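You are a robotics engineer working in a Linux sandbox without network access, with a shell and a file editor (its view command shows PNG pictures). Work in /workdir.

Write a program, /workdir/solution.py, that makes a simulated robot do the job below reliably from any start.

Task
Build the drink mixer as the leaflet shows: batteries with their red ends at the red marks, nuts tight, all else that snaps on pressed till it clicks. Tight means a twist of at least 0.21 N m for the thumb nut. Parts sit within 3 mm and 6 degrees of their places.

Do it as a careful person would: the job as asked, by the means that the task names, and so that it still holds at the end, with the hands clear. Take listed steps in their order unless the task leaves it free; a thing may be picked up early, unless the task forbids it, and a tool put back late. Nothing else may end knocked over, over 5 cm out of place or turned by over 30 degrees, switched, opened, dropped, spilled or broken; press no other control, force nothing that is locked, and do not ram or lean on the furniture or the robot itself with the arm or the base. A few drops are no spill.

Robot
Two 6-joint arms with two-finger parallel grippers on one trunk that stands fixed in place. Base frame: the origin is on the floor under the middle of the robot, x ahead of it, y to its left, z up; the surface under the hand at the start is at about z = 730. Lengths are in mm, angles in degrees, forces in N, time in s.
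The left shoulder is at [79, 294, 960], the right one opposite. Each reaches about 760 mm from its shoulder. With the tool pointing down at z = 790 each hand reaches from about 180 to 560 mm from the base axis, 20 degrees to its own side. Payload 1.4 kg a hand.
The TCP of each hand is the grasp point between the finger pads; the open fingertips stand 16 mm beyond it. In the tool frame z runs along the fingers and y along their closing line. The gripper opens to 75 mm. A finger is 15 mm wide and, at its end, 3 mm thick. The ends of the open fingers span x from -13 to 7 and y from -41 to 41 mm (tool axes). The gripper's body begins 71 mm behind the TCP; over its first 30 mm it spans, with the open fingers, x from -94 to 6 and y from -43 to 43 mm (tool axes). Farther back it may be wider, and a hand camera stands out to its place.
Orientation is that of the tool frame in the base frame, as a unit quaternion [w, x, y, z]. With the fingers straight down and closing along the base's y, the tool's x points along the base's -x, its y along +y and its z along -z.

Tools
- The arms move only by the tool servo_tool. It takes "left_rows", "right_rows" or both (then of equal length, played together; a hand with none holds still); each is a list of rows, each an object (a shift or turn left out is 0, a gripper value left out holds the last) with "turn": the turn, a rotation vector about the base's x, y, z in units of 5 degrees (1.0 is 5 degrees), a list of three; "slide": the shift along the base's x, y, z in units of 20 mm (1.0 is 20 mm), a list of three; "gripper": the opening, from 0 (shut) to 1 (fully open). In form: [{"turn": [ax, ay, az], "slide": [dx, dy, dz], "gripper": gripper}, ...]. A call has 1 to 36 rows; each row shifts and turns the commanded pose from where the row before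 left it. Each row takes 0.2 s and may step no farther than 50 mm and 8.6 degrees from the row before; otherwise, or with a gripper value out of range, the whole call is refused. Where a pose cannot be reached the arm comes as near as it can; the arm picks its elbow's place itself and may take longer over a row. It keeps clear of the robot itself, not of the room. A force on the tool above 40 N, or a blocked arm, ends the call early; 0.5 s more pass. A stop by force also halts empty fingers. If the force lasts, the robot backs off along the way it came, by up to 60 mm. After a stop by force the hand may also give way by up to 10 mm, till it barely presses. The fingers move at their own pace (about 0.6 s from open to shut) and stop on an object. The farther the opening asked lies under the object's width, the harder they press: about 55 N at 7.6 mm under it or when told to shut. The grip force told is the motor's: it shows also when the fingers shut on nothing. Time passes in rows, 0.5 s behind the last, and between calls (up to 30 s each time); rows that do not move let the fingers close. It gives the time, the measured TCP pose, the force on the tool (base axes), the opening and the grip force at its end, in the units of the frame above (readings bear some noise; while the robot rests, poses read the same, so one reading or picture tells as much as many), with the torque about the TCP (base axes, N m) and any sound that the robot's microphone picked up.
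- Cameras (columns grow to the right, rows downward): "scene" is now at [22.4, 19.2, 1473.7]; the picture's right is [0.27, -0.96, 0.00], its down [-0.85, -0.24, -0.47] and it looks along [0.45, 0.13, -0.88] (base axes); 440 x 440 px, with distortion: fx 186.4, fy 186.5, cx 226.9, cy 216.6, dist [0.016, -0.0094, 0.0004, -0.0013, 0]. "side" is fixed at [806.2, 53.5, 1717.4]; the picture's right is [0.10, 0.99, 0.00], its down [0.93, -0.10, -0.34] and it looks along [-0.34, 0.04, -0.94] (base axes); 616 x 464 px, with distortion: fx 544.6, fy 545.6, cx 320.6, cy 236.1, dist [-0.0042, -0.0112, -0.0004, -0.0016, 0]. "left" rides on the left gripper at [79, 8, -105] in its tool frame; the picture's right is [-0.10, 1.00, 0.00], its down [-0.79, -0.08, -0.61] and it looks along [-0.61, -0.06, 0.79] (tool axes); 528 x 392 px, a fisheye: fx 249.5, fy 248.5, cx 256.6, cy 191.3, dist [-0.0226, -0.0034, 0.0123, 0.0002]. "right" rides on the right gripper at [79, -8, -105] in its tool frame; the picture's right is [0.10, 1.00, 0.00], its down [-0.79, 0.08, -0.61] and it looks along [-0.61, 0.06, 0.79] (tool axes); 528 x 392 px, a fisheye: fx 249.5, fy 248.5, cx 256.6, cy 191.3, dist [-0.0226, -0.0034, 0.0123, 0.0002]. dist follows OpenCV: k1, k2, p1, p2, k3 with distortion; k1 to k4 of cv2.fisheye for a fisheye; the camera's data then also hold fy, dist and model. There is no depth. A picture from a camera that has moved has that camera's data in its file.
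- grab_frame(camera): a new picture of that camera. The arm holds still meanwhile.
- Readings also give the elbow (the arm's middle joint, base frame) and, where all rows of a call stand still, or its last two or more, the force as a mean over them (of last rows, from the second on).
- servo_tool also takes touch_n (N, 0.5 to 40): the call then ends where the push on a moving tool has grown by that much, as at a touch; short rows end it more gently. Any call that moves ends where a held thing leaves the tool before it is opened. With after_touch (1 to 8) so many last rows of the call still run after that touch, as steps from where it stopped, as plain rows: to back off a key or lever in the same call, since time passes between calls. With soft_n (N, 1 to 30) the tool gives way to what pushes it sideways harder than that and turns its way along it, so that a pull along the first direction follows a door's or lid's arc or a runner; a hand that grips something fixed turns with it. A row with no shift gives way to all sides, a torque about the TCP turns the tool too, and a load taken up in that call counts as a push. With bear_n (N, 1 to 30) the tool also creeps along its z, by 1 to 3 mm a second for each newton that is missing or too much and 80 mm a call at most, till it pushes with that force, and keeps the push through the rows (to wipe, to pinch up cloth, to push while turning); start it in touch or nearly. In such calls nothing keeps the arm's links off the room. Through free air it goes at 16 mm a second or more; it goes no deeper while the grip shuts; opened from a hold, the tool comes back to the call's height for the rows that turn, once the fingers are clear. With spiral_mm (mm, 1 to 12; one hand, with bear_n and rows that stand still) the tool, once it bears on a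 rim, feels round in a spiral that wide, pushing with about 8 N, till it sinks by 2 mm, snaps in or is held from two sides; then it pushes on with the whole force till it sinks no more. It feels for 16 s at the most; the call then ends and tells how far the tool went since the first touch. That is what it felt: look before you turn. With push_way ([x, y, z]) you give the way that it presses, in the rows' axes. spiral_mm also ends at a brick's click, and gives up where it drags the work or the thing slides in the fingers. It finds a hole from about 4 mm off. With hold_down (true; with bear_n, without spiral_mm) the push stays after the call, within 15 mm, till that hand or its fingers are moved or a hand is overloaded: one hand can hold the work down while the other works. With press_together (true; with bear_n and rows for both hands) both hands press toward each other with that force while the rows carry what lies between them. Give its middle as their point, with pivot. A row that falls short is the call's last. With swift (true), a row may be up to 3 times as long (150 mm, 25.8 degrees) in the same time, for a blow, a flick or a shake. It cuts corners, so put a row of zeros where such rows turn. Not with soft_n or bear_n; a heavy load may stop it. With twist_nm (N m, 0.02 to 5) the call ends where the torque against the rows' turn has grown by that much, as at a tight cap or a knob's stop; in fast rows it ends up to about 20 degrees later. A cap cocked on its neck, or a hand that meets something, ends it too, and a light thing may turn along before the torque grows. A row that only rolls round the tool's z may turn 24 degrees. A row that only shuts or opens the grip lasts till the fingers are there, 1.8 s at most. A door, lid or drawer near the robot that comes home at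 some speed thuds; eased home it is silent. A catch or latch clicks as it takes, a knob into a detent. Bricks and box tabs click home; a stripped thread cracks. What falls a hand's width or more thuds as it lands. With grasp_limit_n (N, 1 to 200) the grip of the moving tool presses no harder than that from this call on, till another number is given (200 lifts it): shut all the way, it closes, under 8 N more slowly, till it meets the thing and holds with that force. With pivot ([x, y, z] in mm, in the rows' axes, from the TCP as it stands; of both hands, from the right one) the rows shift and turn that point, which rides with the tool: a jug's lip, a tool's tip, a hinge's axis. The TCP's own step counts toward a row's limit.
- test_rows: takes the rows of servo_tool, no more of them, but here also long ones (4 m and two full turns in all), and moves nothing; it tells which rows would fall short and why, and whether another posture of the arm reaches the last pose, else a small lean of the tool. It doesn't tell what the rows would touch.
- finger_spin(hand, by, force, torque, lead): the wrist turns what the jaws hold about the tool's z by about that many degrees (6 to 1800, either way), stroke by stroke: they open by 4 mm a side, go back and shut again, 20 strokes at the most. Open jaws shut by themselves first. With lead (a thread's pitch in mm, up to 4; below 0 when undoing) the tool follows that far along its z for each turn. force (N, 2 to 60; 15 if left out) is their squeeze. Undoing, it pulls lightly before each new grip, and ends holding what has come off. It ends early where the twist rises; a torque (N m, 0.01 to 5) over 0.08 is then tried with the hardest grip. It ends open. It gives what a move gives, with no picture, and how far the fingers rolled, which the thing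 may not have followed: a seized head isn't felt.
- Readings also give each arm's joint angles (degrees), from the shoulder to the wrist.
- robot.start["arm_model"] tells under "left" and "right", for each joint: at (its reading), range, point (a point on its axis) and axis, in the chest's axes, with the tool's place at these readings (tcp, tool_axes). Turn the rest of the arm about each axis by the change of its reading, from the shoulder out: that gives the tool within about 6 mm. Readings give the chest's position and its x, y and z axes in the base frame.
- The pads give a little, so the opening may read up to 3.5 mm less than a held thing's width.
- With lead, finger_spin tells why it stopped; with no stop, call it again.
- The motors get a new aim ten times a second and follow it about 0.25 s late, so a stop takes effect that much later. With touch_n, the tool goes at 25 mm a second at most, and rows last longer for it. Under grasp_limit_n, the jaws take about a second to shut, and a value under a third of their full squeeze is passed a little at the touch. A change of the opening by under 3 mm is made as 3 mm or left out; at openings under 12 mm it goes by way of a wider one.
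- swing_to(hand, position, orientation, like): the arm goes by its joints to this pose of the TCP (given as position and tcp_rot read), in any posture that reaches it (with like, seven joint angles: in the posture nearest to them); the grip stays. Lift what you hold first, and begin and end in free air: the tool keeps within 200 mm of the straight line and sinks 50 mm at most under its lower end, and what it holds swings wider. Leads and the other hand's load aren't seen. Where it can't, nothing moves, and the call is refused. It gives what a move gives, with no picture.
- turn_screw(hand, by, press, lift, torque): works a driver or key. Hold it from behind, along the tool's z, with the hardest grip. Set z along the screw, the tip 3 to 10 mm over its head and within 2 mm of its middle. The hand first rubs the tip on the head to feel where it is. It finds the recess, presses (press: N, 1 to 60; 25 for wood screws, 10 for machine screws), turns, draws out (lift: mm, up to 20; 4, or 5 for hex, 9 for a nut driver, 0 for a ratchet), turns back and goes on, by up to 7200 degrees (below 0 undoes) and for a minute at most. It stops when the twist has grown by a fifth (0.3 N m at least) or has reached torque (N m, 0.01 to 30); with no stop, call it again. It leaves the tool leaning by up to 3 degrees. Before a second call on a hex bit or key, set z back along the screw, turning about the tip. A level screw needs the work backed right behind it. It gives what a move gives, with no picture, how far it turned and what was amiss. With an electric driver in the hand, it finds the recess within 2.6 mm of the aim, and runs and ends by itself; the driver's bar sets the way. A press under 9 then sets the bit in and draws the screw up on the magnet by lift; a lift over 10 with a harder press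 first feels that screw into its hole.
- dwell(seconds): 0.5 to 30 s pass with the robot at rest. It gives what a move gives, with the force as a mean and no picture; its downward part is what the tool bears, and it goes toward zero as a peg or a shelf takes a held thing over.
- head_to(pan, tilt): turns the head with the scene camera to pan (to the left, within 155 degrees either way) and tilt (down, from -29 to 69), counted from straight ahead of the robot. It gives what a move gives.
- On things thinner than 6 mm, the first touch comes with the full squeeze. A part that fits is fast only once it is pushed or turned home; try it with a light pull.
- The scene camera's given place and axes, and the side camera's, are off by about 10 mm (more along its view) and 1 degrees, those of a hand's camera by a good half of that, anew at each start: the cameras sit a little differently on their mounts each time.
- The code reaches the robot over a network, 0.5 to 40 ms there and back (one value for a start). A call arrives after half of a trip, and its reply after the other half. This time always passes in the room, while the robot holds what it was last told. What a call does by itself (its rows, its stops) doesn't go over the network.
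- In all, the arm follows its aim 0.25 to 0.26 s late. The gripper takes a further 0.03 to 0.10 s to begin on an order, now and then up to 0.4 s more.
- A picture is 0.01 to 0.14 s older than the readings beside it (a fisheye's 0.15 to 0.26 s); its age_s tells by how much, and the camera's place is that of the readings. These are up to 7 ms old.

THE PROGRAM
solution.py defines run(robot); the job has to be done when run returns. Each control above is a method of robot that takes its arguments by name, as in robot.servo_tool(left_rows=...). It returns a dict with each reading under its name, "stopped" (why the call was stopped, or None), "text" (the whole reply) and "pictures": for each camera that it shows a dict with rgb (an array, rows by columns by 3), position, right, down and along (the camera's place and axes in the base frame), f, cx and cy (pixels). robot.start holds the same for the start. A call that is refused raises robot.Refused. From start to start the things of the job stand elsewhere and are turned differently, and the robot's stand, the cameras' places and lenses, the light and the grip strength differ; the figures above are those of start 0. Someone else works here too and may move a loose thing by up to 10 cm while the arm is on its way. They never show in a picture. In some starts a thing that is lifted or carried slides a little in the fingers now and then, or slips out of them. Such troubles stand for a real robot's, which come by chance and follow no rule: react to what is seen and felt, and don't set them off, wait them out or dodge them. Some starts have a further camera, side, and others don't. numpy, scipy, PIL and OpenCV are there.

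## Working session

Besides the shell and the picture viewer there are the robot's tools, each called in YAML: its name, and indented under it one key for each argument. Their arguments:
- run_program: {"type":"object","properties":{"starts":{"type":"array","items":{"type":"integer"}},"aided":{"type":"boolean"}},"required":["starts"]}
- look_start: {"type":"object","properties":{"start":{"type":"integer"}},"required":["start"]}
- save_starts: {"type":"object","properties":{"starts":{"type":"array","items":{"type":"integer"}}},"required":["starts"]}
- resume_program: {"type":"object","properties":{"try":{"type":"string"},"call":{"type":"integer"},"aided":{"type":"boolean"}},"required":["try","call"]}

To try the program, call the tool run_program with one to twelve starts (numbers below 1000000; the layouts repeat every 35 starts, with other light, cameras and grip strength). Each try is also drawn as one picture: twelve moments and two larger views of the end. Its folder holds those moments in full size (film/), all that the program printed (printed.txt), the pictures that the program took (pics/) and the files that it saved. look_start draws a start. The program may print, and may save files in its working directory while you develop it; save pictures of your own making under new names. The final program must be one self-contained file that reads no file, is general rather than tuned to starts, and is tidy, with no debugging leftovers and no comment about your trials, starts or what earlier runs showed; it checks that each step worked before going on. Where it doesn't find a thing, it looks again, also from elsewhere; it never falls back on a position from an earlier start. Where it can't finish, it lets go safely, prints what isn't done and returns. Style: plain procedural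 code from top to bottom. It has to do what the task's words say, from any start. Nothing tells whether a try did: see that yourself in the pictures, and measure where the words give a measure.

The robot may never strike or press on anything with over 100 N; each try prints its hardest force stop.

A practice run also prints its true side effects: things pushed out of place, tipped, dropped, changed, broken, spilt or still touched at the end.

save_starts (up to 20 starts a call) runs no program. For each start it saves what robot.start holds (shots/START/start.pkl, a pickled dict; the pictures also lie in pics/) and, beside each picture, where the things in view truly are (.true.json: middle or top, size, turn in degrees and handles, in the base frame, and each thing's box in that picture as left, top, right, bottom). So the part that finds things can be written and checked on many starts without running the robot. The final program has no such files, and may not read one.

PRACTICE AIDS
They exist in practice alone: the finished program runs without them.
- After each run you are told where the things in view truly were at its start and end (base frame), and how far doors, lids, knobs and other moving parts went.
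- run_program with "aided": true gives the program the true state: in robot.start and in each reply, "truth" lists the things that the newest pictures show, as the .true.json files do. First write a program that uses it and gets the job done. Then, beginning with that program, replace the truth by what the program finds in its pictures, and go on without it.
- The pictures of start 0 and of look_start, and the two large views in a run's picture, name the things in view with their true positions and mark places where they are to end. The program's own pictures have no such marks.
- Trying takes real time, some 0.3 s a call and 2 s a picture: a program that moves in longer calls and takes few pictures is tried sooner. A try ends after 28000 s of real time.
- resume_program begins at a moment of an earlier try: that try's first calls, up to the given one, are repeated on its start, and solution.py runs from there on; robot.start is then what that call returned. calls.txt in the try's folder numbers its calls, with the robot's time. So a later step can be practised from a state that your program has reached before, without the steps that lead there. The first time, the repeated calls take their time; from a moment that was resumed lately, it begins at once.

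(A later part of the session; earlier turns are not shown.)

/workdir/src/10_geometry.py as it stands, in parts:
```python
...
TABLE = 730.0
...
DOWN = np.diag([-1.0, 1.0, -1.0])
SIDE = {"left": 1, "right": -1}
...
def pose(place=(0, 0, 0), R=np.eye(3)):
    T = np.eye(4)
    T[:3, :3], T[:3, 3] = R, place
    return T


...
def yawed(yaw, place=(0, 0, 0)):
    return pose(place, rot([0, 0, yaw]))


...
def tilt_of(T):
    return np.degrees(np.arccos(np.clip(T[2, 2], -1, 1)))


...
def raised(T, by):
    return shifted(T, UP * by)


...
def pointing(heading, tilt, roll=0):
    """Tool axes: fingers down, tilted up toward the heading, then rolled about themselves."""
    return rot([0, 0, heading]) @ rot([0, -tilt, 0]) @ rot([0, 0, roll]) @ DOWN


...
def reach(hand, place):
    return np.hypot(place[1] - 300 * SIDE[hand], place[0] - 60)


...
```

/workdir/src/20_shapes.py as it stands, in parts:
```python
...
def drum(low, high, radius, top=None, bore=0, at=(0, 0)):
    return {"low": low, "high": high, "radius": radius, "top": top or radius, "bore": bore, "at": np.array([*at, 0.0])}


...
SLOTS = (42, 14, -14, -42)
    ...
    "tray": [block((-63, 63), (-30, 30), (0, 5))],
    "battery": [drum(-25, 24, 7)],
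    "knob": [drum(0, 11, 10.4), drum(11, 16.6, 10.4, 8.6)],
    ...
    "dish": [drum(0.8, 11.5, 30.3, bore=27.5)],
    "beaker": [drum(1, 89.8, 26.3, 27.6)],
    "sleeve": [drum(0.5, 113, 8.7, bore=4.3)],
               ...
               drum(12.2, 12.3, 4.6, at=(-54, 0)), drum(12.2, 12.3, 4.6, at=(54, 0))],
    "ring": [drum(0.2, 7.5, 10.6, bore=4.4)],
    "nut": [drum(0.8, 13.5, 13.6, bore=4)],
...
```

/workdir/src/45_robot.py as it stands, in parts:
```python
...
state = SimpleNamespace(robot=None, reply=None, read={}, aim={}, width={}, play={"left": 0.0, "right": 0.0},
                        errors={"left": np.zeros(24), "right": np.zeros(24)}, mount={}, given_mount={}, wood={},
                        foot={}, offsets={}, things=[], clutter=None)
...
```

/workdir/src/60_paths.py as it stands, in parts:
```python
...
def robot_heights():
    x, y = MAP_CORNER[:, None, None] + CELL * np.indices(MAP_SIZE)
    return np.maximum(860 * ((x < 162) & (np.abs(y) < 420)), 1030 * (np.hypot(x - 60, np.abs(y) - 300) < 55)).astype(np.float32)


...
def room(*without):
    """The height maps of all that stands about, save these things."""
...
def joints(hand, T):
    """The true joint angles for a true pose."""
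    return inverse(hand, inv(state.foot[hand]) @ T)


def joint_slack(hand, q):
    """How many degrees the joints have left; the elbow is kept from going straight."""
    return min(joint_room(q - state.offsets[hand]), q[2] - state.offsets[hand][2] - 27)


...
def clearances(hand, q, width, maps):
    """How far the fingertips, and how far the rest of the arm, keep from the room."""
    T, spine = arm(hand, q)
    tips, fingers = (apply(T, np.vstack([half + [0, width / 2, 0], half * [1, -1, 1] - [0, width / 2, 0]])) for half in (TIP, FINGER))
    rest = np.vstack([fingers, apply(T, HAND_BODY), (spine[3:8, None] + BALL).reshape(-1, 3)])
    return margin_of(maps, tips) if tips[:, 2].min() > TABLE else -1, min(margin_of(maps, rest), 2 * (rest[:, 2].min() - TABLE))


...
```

View /workdir/v/a.png

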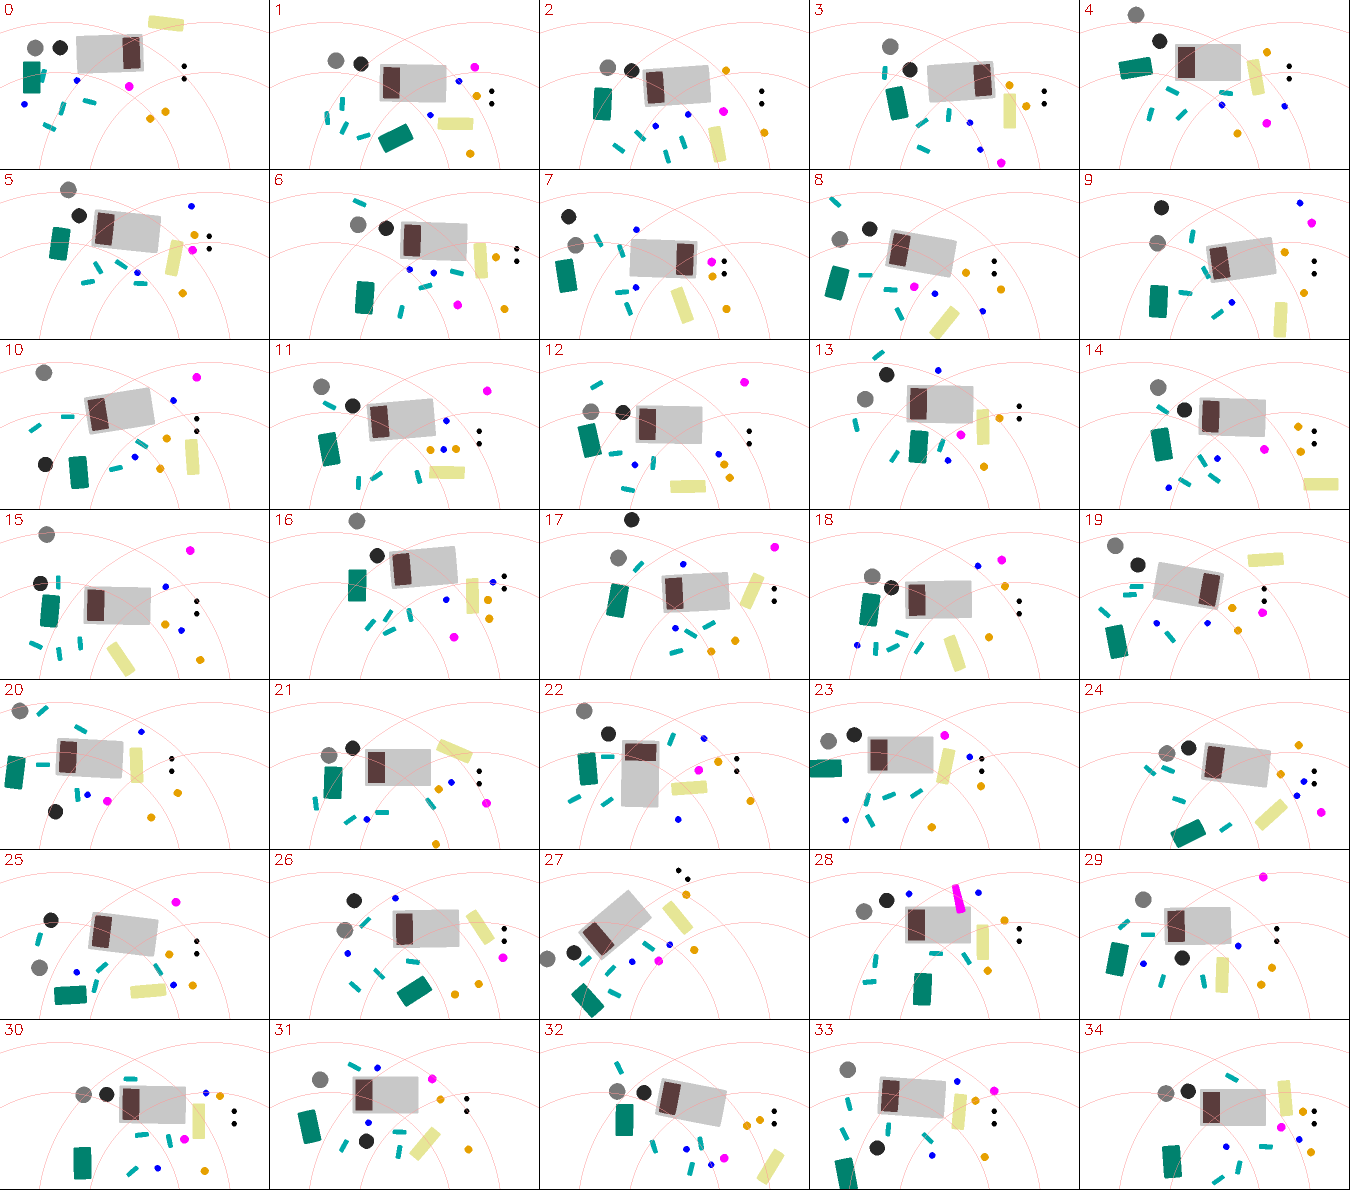

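```bash
cd /workdir && python3 - <<'E'
import re
p='src/20_shapes.py'; s=open(p).read()
s=s.replace('"battery": [drum(-25, 24, 7)],','"battery": [drum(-24.8, 22.8, 6.85), drum(22.8, 25, 2.6)],')
s=s.replace('drum(1, 89.8, 26.3, 27.6)','drum(1, 89.8, 26.3, 28.3)').replace('drum(0.2, 7.5, 10.6, bore=4.4)','drum(0.3, 8.3, 10.7, bore=4.4)')
s=s.replace('''    "battery": [drum(-24.8''','''    "peg": [drum(0, 75, 4)],
    "battery": [drum(-24.8''')
open(p,'w').write(s)
E
cat > src/65_holds.py <<'E'
# ---------------------------------------------------------------- ways to hold and to seat the parts

ANY_TURN = range(0, 360, 15)
TILTS = (0, 10, 20, 28, 35, 42, 48)


def hold(point, width, depth, tilt, heading=0, frame=np.eye(3)):
    """A way to hold a part: the tool's pose in the part's frame, with the fingers reaching so deep past the point."""
    R = pointing(0, tilt)
    outline = np.array([(6, 0, -60), (6, 0, 16), (-7, 0, 16), (-19, 0, 0), (-38, 0, -22)]) @ R.T
    level = outline[:, 2].min() + depth
    cuts = [a + (b - a) * (level - a[2]) / (b[2] - a[2]) for a, b in zip(outline, outline[1:]) if (a[2] - level) * (b[2] - level) < 0]
    pinch = (cuts[0] + cuts[-1]) / 2 @ R
    R = frame @ pointing(heading, tilt)
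    return {"G": pose(point - R @ pinch, R), "pinch": pinch, "width": width, "tilt": abs(tilt)}


HOLDS = {
    "base": [hold((-86, y, 37), 58, 7, tilt, heading) for y in (-30, 0, 30) for tilt in TILTS for heading in (90, -90)],
    "battery": [hold((0, 0, -1), 13.7, 4, tilt, heading, LYING.T) for heading in (0, 180) for tilt in (-32, -22, -10, 0, 10, 22, 32, 42, 48)],
    "knob": [hold((0, 0, 8), 20.8, 5, tilt) for tilt in (-20, -10, *TILTS)],
    "cover": [hold((0, 0, 14), 11.2, 5, tilt, 90) for tilt in (-20, -10, *TILTS)],
    "dish": [hold((0, y, 9), 2, 3.5, tilt) for y in (-29.2, 29.2) for tilt in (-30, -20, *TILTS)],
    "beaker": [hold((0, 0, 84), 57, 5, tilt) for tilt in (*TILTS, 55, 65, 75)],
    "sleeve": [hold((0, 0, z), 17.4, 12, tilt) for z in (75, 95) for tilt in (*TILTS, 55, 65, 75)],
    "bridge": [hold((x, 0, 7), 43.6, 5, tilt) for x in (-30, 0, 30) for tilt in (-20, -10, *TILTS)],
    "ring": [hold((0, 0, 4.8), 21.2, 3.3, tilt) for tilt in TILTS],
    "nut": [hold((0, 0, 8), 27.2, 5, tilt) for tilt in TILTS],
    "whisk": [hold((0, 0, 106), 28.6, 4, tilt) for tilt in (*TILTS, 55, 65, 75)],
    "motor": [hold((0, 0, 28), 39.2, 8, tilt) for tilt in (*TILTS, 55)],
    "cap": [hold((0, 0, 20), 47.8, 8, tilt) for tilt in (*TILTS, 53)],
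}
TURNS = {"base": (0,), "battery": (0, 10, -10, 20, -20, 30, -30, 40, -40), "cover": (0, 180), "bridge": (0, 180)}
PICK_LIFT = {"sleeve": 75, "motor": 35, "cap": 35}
ROOM_TO_OPEN = 14


def fitting(places, entry, steepest=75, snaps=False, spare=8, R=np.eye(3)):
    """How a part goes on: its seats on the base, how far above them it meets its guide, the most the
    fingers may tilt, whether it snaps, and how much wider the fingers may open there."""
    return SimpleNamespace(seats=[pose(place, R) for place in places], entry=entry, steepest=steepest, snaps=snaps, spare=spare)


LEAFLET = {
    "battery": fitting([(-86, y, 31) for y in SLOTS], 18, 32, True, 3.5, LYING),
    "knob": fitting([(-26, -50, 25)], 8, 35, True),
    "cover": fitting([(-86, 0, 38)], 5, 35, True, 10),
    "dish": fitting([(50, 0, 24)], 4),
    "beaker": fitting([(50, 0, 26)], 10),
    "sleeve": fitting([(-4, 0, 24), (104, 0, 24)], 146),
    "bridge": fitting([(50, 0, 138)], 32),
    "ring": fitting([(-4, 0, 150), (104, 0, 150)], 20),
    "nut": fitting([(-4, 0, 166), (104, 0, 166)], 4),
    "whisk": fitting([(50, 0, 50)], 100),
    "motor": fitting([(50, 0, 150)], 12, 35, True),
    "cap": fitting([(50, 0, 162)], 28, 35, True),
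}


def ease(hand, T, width, maps, lift, seat=False):
    """How comfortably the hand comes straight down to this pose; below 0 if it cannot. A seat has room for the fingertips."""
    if reach(hand, T[:3, 3]) > 790:
        return -1
    postures = [joints(hand, T)]
    if joint_slack(hand, postures[0]) < 2:
        return -1
    postures.append(joints(hand, raised(T, lift)))
    slack = min(joint_slack(hand, q) for q in postures)
    if slack < 2:
        return -1
    postures += [joints(hand, raised(T, up)) for up in np.arange(20, lift - 10, 25)]
    tips, rest = 22, 22
    for q in postures:
        tips, rest = np.minimum((tips, rest), clearances(hand, q, width, maps))
        if (tips < 0 and not seat) or rest < 2:
            return -1
    tilt = tilt_of(T @ pose(R=DOWN))
    return 12 + min(rest, 15) + 0.8 * min(tips, 7) + 0.6 * min(slack, 16) - 0.1 * tilt - 0.1 * max(tilt - 30, 0) - 12 * abs(T[2, 1])


def ways_to(kind, T, maps, among=None, seat=False):
    """For each hand and hold that can reach a part at this pose: the ease, and the best turn about the part's axis."""
    lift, spare = (LEAFLET[kind].entry, LEAFLET[kind].spare) if seat else (PICK_LIFT.get(kind, 30), ROOM_TO_OPEN)
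    turns = TURNS.get(kind, ANY_TURN)[:5 if seat and kind == "battery" else None]
    ways = {}
    for hand, n in [(hand, n) for hand in SIDE for n in range(len(HOLDS[kind]))] if among is None else among:
        grip = HOLDS[kind][n]
        if not seat or grip["tilt"] <= LEAFLET[kind].steepest:
            best = max((ease(hand, T @ yawed(turn) @ grip["G"], min(grip["width"] + spare, 75), maps, lift + 15, seat), turn) for turn in turns)
            if best[0] >= 0:
                ways[hand, n] = best
    return ways
E
cat > dev/b1.py <<'E'
exec(open('/workdir/dev/lib.py').read())
for h in SIDE: state.foot[h]=np.eye(4); state.offsets[h]=np.zeros(6)
state.clutter=robot_heights()
def strokes(T,maps):
    best=0
    for hand in SIDE:
        for g in HOLDS['nut'][:4]:
            ok=[joint_slack(hand,joints(hand,T@yawed(a)@g['G']))>7 for a in range(0,360,15)]*2; run=0
            for o in ok: run=run+1 if o else 0; best=max(best,min(run-1,12)*15)
    return best
def study(x,y,yaw):
    B=yawed(yaw,[x,y,TABLE]); state.things=[{'kind':'base','T':B}]; out=[]
    for kind,f in LEAFLET.items():
        maps=room(); e=[]
        for s in f.seats[::max(1,len(f.seats)-1)]:
            w=ways_to(kind,B@s,maps,seat=True); e.append([max([v[0] for k,v in w.items() if k[0]==h]+[0]) for h in SIDE])
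        out.append('%s %s'%(kind[:3],','.join('%d/%d'%tuple(a) for a in e)))
        if kind=='nut': out.append(str([strokes(B@s,maps) for s in f.seats]))
        state.things+=[{'kind':kind,'T':B@s} for s in f.seats]
    print(x,y,yaw,*out,flush=True)
for a in eval(sys.argv[1]): study(*a)
E
(python3 dev/b1.py "[(x,y,-90) for x in (400,440,480,520) for y in (0,)]+[(x,y,-90) for x in (440,490) for y in (100,200)]" > v/o1.txt &
python3 dev/b1.py "[(x,y,-90) for x in (440,490) for y in (-100,)]+[(x,y,yaw) for x,y,yaw in ((440,0,180),(400,100,180),(440,100,180),(440,0,-50),(440,100,-50),(440,0,-130))]" > v/o2.txt; wait); cat v/o1.txt v/o2.txt
```

```text
400 0 -90 bat 26/25,26/29 kno 38/34 cov 42/40 dis 30/30 bea 41/42 sle 31/31,30/32 bri 40/41 rin 32/32,32/32 nut 41/40,39/42 [180, 180] whi 32/33 mot 40/41 cap 35/35
440 0 -90 bat 26/23,26/29 kno 38/34 cov 42/40 dis 30/30 bea 40/41 sle 31/31,28/32 bri 39/40 rin 32/32,32/32 nut 40/40,38/41 [135, 180] whi 27/33 mot 39/40 cap 34/35
480 0 -90 bat 26/22,26/25 kno 38/34 cov 42/38 dis 30/30 bea 31/41 sle 30/30,27/31 bri 38/39 rin 32/32,32/32 nut 40/39,38/40 [120, 165] whi 25/29 mot 39/40 cap 33/35
520 0 -90 bat 26/0,26/21 kno 38/30 cov 41/34 dis 30/30 bea 25/40 sle 28/28,24/31 bri 35/38 rin 32/32,30/32 nut 39/39,36/40 [75, 135] whi 23/27 mot 33/39 cap 30/34
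440 100 -90 bat 30/0,30/20 kno 38/30 cov 42/0 dis 30/30 bea 41/40 sle 32/28,31/31 bri 40/39 rin 32/32,32/32 nut 41/38,40/40 [180, 135] whi 32/27 mot 40/39 cap 35/34
440 200 -90 bat 30/0,30/0 kno 37/24 cov 42/0 dis 30/30 bea 42/25 sle 32/24,31/30 bri 42/36 rin 32/30,32/32 nut 42/35,41/39 [180, 180] whi 30/23 mot 41/34 cap 36/0
490 100 -90 bat 30/0,30/12 kno 38/27 cov 42/0 dis 30/30 bea 40/31 sle 31/27,30/30 bri 39/38 rin 32/31,32/32 nut 40/36,39/39 [150, 105] whi 27/26 mot 40/38 cap 35/33
490 200 -90 bat 30/0,30/0 kno 37/0 cov 42/0 dis 30/30 bea 41/25 sle 31/21,31/28 bri 40/31 rin 32/0,32/32 nut 41/0,40/38 [180, 150] whi 28/21 mot 40/0 cap 35/0
440 -100 -90 bat 26/29,26/30 kno 38/34 cov 41/42 dis 30/30 bea 25/42 sle 30/31,24/32 bri 36/42 rin 32/32,30/32 nut 39/41,35/42 [180, 180] whi 21/33 mot 30/41 cap 0/36
490 -100 -90 bat 26/23,26/30 kno 37/34 cov 40/40 dis 30/30 bea 25/41 sle 28/31,21/31 bri 31/40 rin 32/32,0/32 nut 38/40,0/41 [150, 180] whi 21/29 mot 0/40 cap 0/35
440 0 180 bat 23/25,25/23 kno 34/37 cov 38/38 dis 30/30 bea 41/41 sle 31/31,32/32 bri 41/41 rin 32/32,32/32 nut 40/40,42/42 [135, 180] whi 33/33 mot 40/40 cap 35/35
400 100 180 bat 29/23,30/20 kno 34/22 cov 42/38 dis 30/30 bea 42/41 sle 32/30,32/31 bri 42/40 rin 32/32,32/32 nut 42/39,42/40 [180, 180] whi 34/30 mot 42/40 cap 36/35
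440 100 180 bat 25/21,29/0 kno 34/0 cov 41/0 dis 30/30 bea 42/40 sle 32/28,32/31 bri 42/39 rin 32/32,32/32 nut 41/39,42/40 [180, 180] whi 34/27 mot 42/39 cap 36/34
440 0 -50 bat 25/23,26/30 kno 38/34 cov 42/41 dis 30/30 bea 40/39 sle 31/31,27/31 bri 40/32 rin 32/32,27/32 nut 40/40,38/40 [150, 135] whi 32/28 mot 39/40 cap 34/35
440 100 -50 bat 25/0,26/24 kno 38/34 cov 42/39 dis 30/30 bea 41/25 sle 32/28,30/28 bri 41/0 rin 32/32,32/32 nut 41/39,39/39 [180, 105] whi 33/26 mot 40/39 cap 35/33
440 0 -130 bat 24/22,30/25 kno 34/32 cov 41/0 dis 29/29 bea 40/41 sle 31/31,31/32 bri 0/41 rin 32/32,32/32 nut 40/40,40/42 [150, 180] whi 28/34 mot 40/41 cap 35/35
```

```bash
cd /workdir && for r in 020 021 022; do echo == $r; tail -32 runs/${r}_start2/printed.txt | cut -c1-170; done; tail -32 runs/022_start2/solution.py | cut -c1-260
```

```text
== 020
  truth base [428.0, 4.0, 815.0] -87.0 [([-4.0, -0.8, 171.0], 0)]
   z 165.57634632689258
3 turned [   0.5   -0.5 -179.4] lag [ 0.9  1.3 -0. ] [ 0.4  0.3 -0.6] tq [0.03, 0.03, -0.02, 0.07, 0.07, 0.0] [-1.8  1.7 -0.1] 
  truth base [428.0, 4.0, 815.0] -87.0 [([-4.0, -0.8, 171.0], 0)]
   z 164.56642723697325
4 turned [  -0.1   -1.5 -178.7] lag [-0.1  0.9 -0.5] [ 1.  -0.1 -1.2] tq [0.02, 0.02, 0.07, 0.0, 0.09, 0.03] [ 1.7 -2.2  2.7] 
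  truth base [428.0, 4.0, 815.0] -87.0 [([-4.0, -0.8, 170.0], 0)]
   z 164.0314956179618
5 turned [  -0.3    0.1 -179.8] lag [ 1.   1.1 -0.5] [-0.  -0.2 -0.2] tq [0.06, 0.09, 0.07, 0.02, 0.05, 0.01] [ 4.  -3.   2.1] 
  truth base [428.0, 4.0, 815.0] -87.0 [([-4.0, -0.8, 169.0], 0)]
   z 163.12341957843364
6 turned [  -1.1   -0.8 -179.2] lag [1.2 1.1 0.3] [ 0.5 -0.7 -0.7] tq [-0.01, 0.06, 0.06, 0.05, 0.0, 0.1] [-7.1  5.4  0.6] 
  truth base [428.0, 4.0, 815.0] -87.0 [([-4.0, -0.8, 169.0], 0)]
   z 161.23998986327103
7 turned [   0.    -1.6 -178.9] lag [ 0.3  0.8 -0.5] [ 1.1 -0.  -1.1] tq [0.05, 0.04, 0.08, 0.07, 0.07, 0.01] [ 0.7 -0.3  1.2] 
  truth base [428.0, 4.0, 815.0] -87.0 [([-4.0, -0.8, 168.0], 0)]
   z 160.14738688363502
8 turned [  -0.8    0.8 -179.6] lag [ 1.   1.4 -0.2] [-0.5 -0.5 -0.4] tq [0.06, 0.01, 0.04, -0.03, 0.03, -0.01] [-1.5  0.3  0.2] 
  truth base [428.0, 4.0, 815.0] -87.0 [([-4.0, -0.8, 168.0], 0)]
   z 161.44767574209482
9 turned [  -0.3   -1.3 -179.4] lag [ 0.1  0.7 -0.3] [ 0.9 -0.3 -0.6] tq [-0.01, 0.04, 0.06, 0.08, 0.04, 0.04] [-1.8  1.7  0.3] 
  truth base [428.0, 4.0, 815.0] -87.0 [([-4.0, -0.8, 167.0], 0)]
   z 160.44535040410346
10 turned [  -0.3   -0.5 -179.6] lag [ 0.4  1.3 -0.3] [ 0.3 -0.2 -0.4] tq [0.08, 0.03, 0.04, 0.04, 0.06, 0.04] [ 0.1 -0.5  1.7] 
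  truth base [428.0, 4.0, 815.0] -87.0 [([-4.0, -0.8, 166.0], 0)]
   z 159.7491270463081
11 turned [  -0.3    0.1 -179.6] lag [ 0.8  0.7 -0.7] [-0.  -0.2 -0.4] tq [0.03, 0.04, 0.01, 0.04, 0.02, 0.05] [-3.2  0.8 -0.1] 
  truth base [428.0, 4.0, 815.0] -87.0 [([-4.0, 0.2, 166.0], 0)]
   z 159.300505581062
12 turned [ -0.4   0.3 -24.1] lag [0. 0. 0.] [0. 0. 0.] tq [-0.07] [-1.3  1.7  0.2] stopped in row 5 (left hand): the torque grew by the amount asked; the commanded pose 
  truth base [428.0, 4.0, 815.0] -87.0 [([-4.0, 0.2, 166.0], 0)]
checkpoint nut_14 after 174 calls
== 021
([(-87.0, 815.0), (54.0, 896.0)], [{}, {}])
2 -0.5 tq [0.13, 0.0, 0.16] [ 0.  -1.3  0.2] [(-87.0, 815.0), (54.0, 896.0)] 
4 -1.8 tq [0.14, -0.04, 0.22] [-1.6  0.3  0.6] [(-87.0, 815.0), (53.0, 896.0)] 
6 -3.3 tq [0.16, 0.04, 0.22] [ 0.8 -2.5  1.1] [(-87.0, 815.0), (51.0, 896.0)] 
8 -5.3 tq [0.05, -0.02, 0.25] [-4.2  2.1  0.5] [(-87.0, 815.0), (49.0, 896.0)] 
10 -7.0 tq [0.07, -0.01, 0.41] [-4.5  2.1 -0.5] [(-87.0, 815.0), (48.0, 896.0)] 
12 -8.8 tq [0.08, -0.02, 0.39] [-2.   0.6  0.3] [(-87.0, 815.0), (46.0, 896.0)] 
14 -10.3 tq [-0.09, -0.04, 0.42] [-1.7  0.9 -0.5] [(-87.0, 815.0), (44.0, 896.0)] 
16 -12.4 tq [0.0, -0.05, 0.42] [-1.8 -2.1  0.4] [(-87.0, 815.0), (43.0, 896.0)] 
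18 -14.0 tq [0.09, -0.01, 0.51] [ 1.5 -2.3  1.8] [(-87.0, 815.0), (41.0, 896.0)] 
20 -16.0 tq [-0.3, 0.02, 0.5] [ 2.1 -1.2  1. ] [(-87.0, 815.0), (40.0, 896.0)] 
22 -17.6 tq [0.15, -0.08, 0.58] [ 0.  -2.2  0.6] [(-87.0, 815.0), (39.0, 896.0)] 
24 -19.0 tq [-0.09, 0.02, 0.6] [-2.5 -0.7 -0.1] [(-87.0, 815.0), (37.0, 896.0)] 
26 -20.9 tq [0.02, -0.06, 0.61] [-2.4  0.1  0.5] [(-87.0, 815.0), (36.0, 896.0)] 
28 -22.9 tq [0.02, 0.0, 0.69] [ 2.2 -3.7  1.1] [(-87.0, 815.0), (36.0, 896.0)] 
30 -25.4 tq [0.02, 0.11, 0.52] [ 0.2 -1.5 -0.4] [(-87.0, 815.0), (36.0, 896.0)] 
32 -27.9 tq [0.18, 0.04, 0.39] [ 4.2 -3.8  0.5] [(-87.0, 815.0), (35.0, 896.0)] 
34 -30.0 tq [-0.01, 0.0, 0.49] [-2.9  1.1 -0.6] [(-87.0, 815.0), (35.0, 896.0)] 
36 -32.3 tq [0.04, 0.05, 0.43] [ 0.1 -0.8  0.6] [(-87.0, 815.0), (35.0, 896.0)] 
38 -34.8 tq [-0.05, 0.07, 0.4] [ 1.3 -2.7  1.5] [(-87.0, 815.0), (35.0, 896.0)] 
40 -37.0 tq [-0.1, 0.12, 0.3] [-2.4  1.7 -0.7] [(-87.0, 815.0), (35.0, 896.0)] 
45 -42.6 tq [-0.03, -0.02, 0.23] [ 1.8 -0.6 -0.3] [(-87.0, 815.0), (35.0, 896.0)] 
50 -48.7 tq [0.0, 0.1, 0.05] [ 5.6 -5.   1.1] [(-87.0, 815.0), (35.0, 896.0)] 
55 -52.9 tq [0.01, -0.04, 0.2] [-2.6  0.7  0.7] [(-87.0, 815.0), (35.0, 896.0)] 
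60 -56.3 tq [0.0, 0.13, 0.43] [ 2.  -1.5  0.9] [(-87.0, 815.0), (34.0, 896.0)] 
65 -59.9 tq [0.15, -0.18, 0.67] [ 0.3 -2.5  0.7] [(-87.0, 815.0), (34.0, 896.0)] 
70 -65.8 tq [0.05, -0.02, 0.57] [ 4.1 -3.7  1.9] [(-87.0, 815.0), (34.0, 896.0)] 
75 -71.4 tq [0.01, 0.0, 0.41] [ 0.4 -2.5  1.2] [(-87.0, 815.0), (34.0, 896.0)] 
80 -77.1 tq [-0.04, -0.02, 0.29] [-2.1  1.3 -0.2] [(-87.0, 815.0), (34.0, 896.0)] 
85 -83.1 tq [0.03, -0.07, 0.14] [-1.3  0.6  0.5] [(-87.0, 815.0), (34.0, 896.0)] 
== 022
  base [-2.6  0.9  0.1] [ 0.1  0.1 -0.2] m 0.64
  in hand [-0.  -0.2  0.2] [ 0.1 -0.1 -0. ] m 0.60
  base [-0.   0.1  0.4] [ 0.  0. -0.] m 0.61
  in hand [-0.1 -0.1  0.2] [ 0. -0. -0.] m 0.55
31 peck [ 50.5  -1.  142.6] ax [-0.1  0.1 57. ] F [4.6 4.  2.4] w 28.2 
41 down [51.4 -0.5 58.3] ax [-0.2  0.1 57. ] F [-0.2  0.5  1.1] w 28.2 
43 press5 [54.1 -2.2 51.5] ax [-0.7  0.4 57. ] F [1.1 1.7 1. ] w 28.2 
44 press10 [54.8 -2.6 50.2] ax [-1.   0.3 57. ] F [ 3.7  1.2 11. ] w 28.2 
45 press16 [56.  -4.1 49.2] ax [-1.2  0.3 57. ] F [ 2.8  0.9 14.4] w 28.2 
47 relaxed [52.7 -0.9 52.9] ax [-0.4 -0.5 57. ] F [-0.8 -0.5 -1.3] w 28.2 
  sits [51.9 -0.5 52.1]
  truth base [428.0, 4.0, 815.0] -87.0 [([51.0, -0.7, 106.0], 0)]
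checkpoint whisk after 51 calls
JOB motor (array([ 50.,   0., 160.]), ('right', 2, 105, 75), 'tilt', 20, 53)
  off [-0.1  0.  -0. ] [ 0.2 -0.1  0.1]
61 shut [ 438.9 -253.7  767.2] F [ 3.3 -0.3  0. ] w 38.7 g 51.2 
62 lifted [ 434.4 -253.4  810.7] F [-0.1 -0.1 -1.3] w 38.7 g 51.0 
  in hand [ 0.6 -1.5  0. ] [0.3 0.1 0. ] m 0.62
  base [ 3.6 -1.9 -0.2] [-0.1 -0.2 -0. ] m 0.53
  in hand [-0.5  0.   0.5] [-0.  -0.3  0. ] m 0.72
  base [-0.4  0.4  1.1] [-0.  -0.2  0.1] m 0.39
  in hand [-0.2 -0.   0.3] [-0.  -0.1  0. ] m 0.62
77 near [ 50.7  -0.8 158.6] ax [-0.1  0.1 57. ] F [ 0.8  0.  -1.4] w 38.7 
83 down [ 49.2  -0.1 151.7] ax [ 0.3 -0.5 57. ] F [-3.3 -3.   1.7] w 38.7 
85 press5 [ 49.3  -0.6 151.5] ax [ 0.1 -0.2 57. ] F [-0.9 -1.5  3.2] w 38.7 
86 press10 [ 49.1  -1.2 150.8] ax [-0.2 -0.2 57. ] F [-2.4 -3.   6. ] w 38.7 
87 press16 [ 49.3  -1.7 150. ] ax [-0.3 -0.1 57. ] F [-0.5 -0.2 13.8] w 38.7 
88 press22 [ 49.7  -2.5 148.4] ax [-0.4  0.  57. ] F [ 0.5  0.  19.7] w 38.7 heard: snap
90 relaxed [ 49.3  -0.8 150.9] ax [-0.2 -0.6 57. ] F [ 1.7 -0.7 -0.5] w 38.7 
  sits [ 49.5  -0.9 150.5]
  truth base [428.0, 4.0, 815.0] -87.0 [([50.0, -0.6, 144.0], 0)]
checkpoint motor after 94 calls
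    if pecks:
        if not peck(hand,th,seat,goal,entry): raise Trouble('peck')
        off=(tool(hand)[:3,3]-goal(0)[:3,3])*[1,1,0]
    else: off=0; lower(hand,goal(entry-2)); part_at('near',hand,th)
    lower(hand,shifted(goal(-3 if pecks else -20),off),step=2); part_at('down',hand,th)
    snap(hand,'down')
    for f in forces:
        press(hand,f,(tool(hand)@inv(th['G']))[:3,3]); part_at('press%d'%f,hand,th)
        if 'heard' in state.reply['text'] or state.reply['stopped']: break
    if release: let_go(hand,th,seat,k,max(45,entry-80))
    return hand,th,seat,k,goal

def stroke_range(T):
    maps=room(*[t for t in state.things if t['kind']=='nut' and t.get('on')]); best=None
    for hand in SIDE:
        for n,g in enumerate(HOLDS['nut']):
            ok=[ease(hand,T@yawed(a)@g['G'],36,maps,15,True)>=0 for a in range(0,720,15)]; run=0
            for i,o in enumerate(ok):
                run=run+1 if o else 0; sc=min(run-1,12)*15-g['tilt']+(20 if hand==state.last else 0)
                if best is None or sc>best[0]: best=(sc,hand,n,i*15,(i-min(run-1,12))*15)
    return best[1:]

def run(robot):
    x=restore(robot,'/workdir/runs/020_start2/nut_14.pkl'); note(robot.start); state.last='left'; state.aim={}
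    [t for t in state.things if t['kind']=='nut' and t.get('on')][0]['T']=x['T']
    travel('left',mirrored('left',*PARK))
    try:
        hand,th,seat,k,goal=mount('whisk',(5,10,16)); checkpoint('whisk')
        th['T']=thing('base')['T']@seat
        hand,th,seat,k,goal=mount('motor',(5,10,16,22),pecks=False); checkpoint('motor')
    finally: dump()
```

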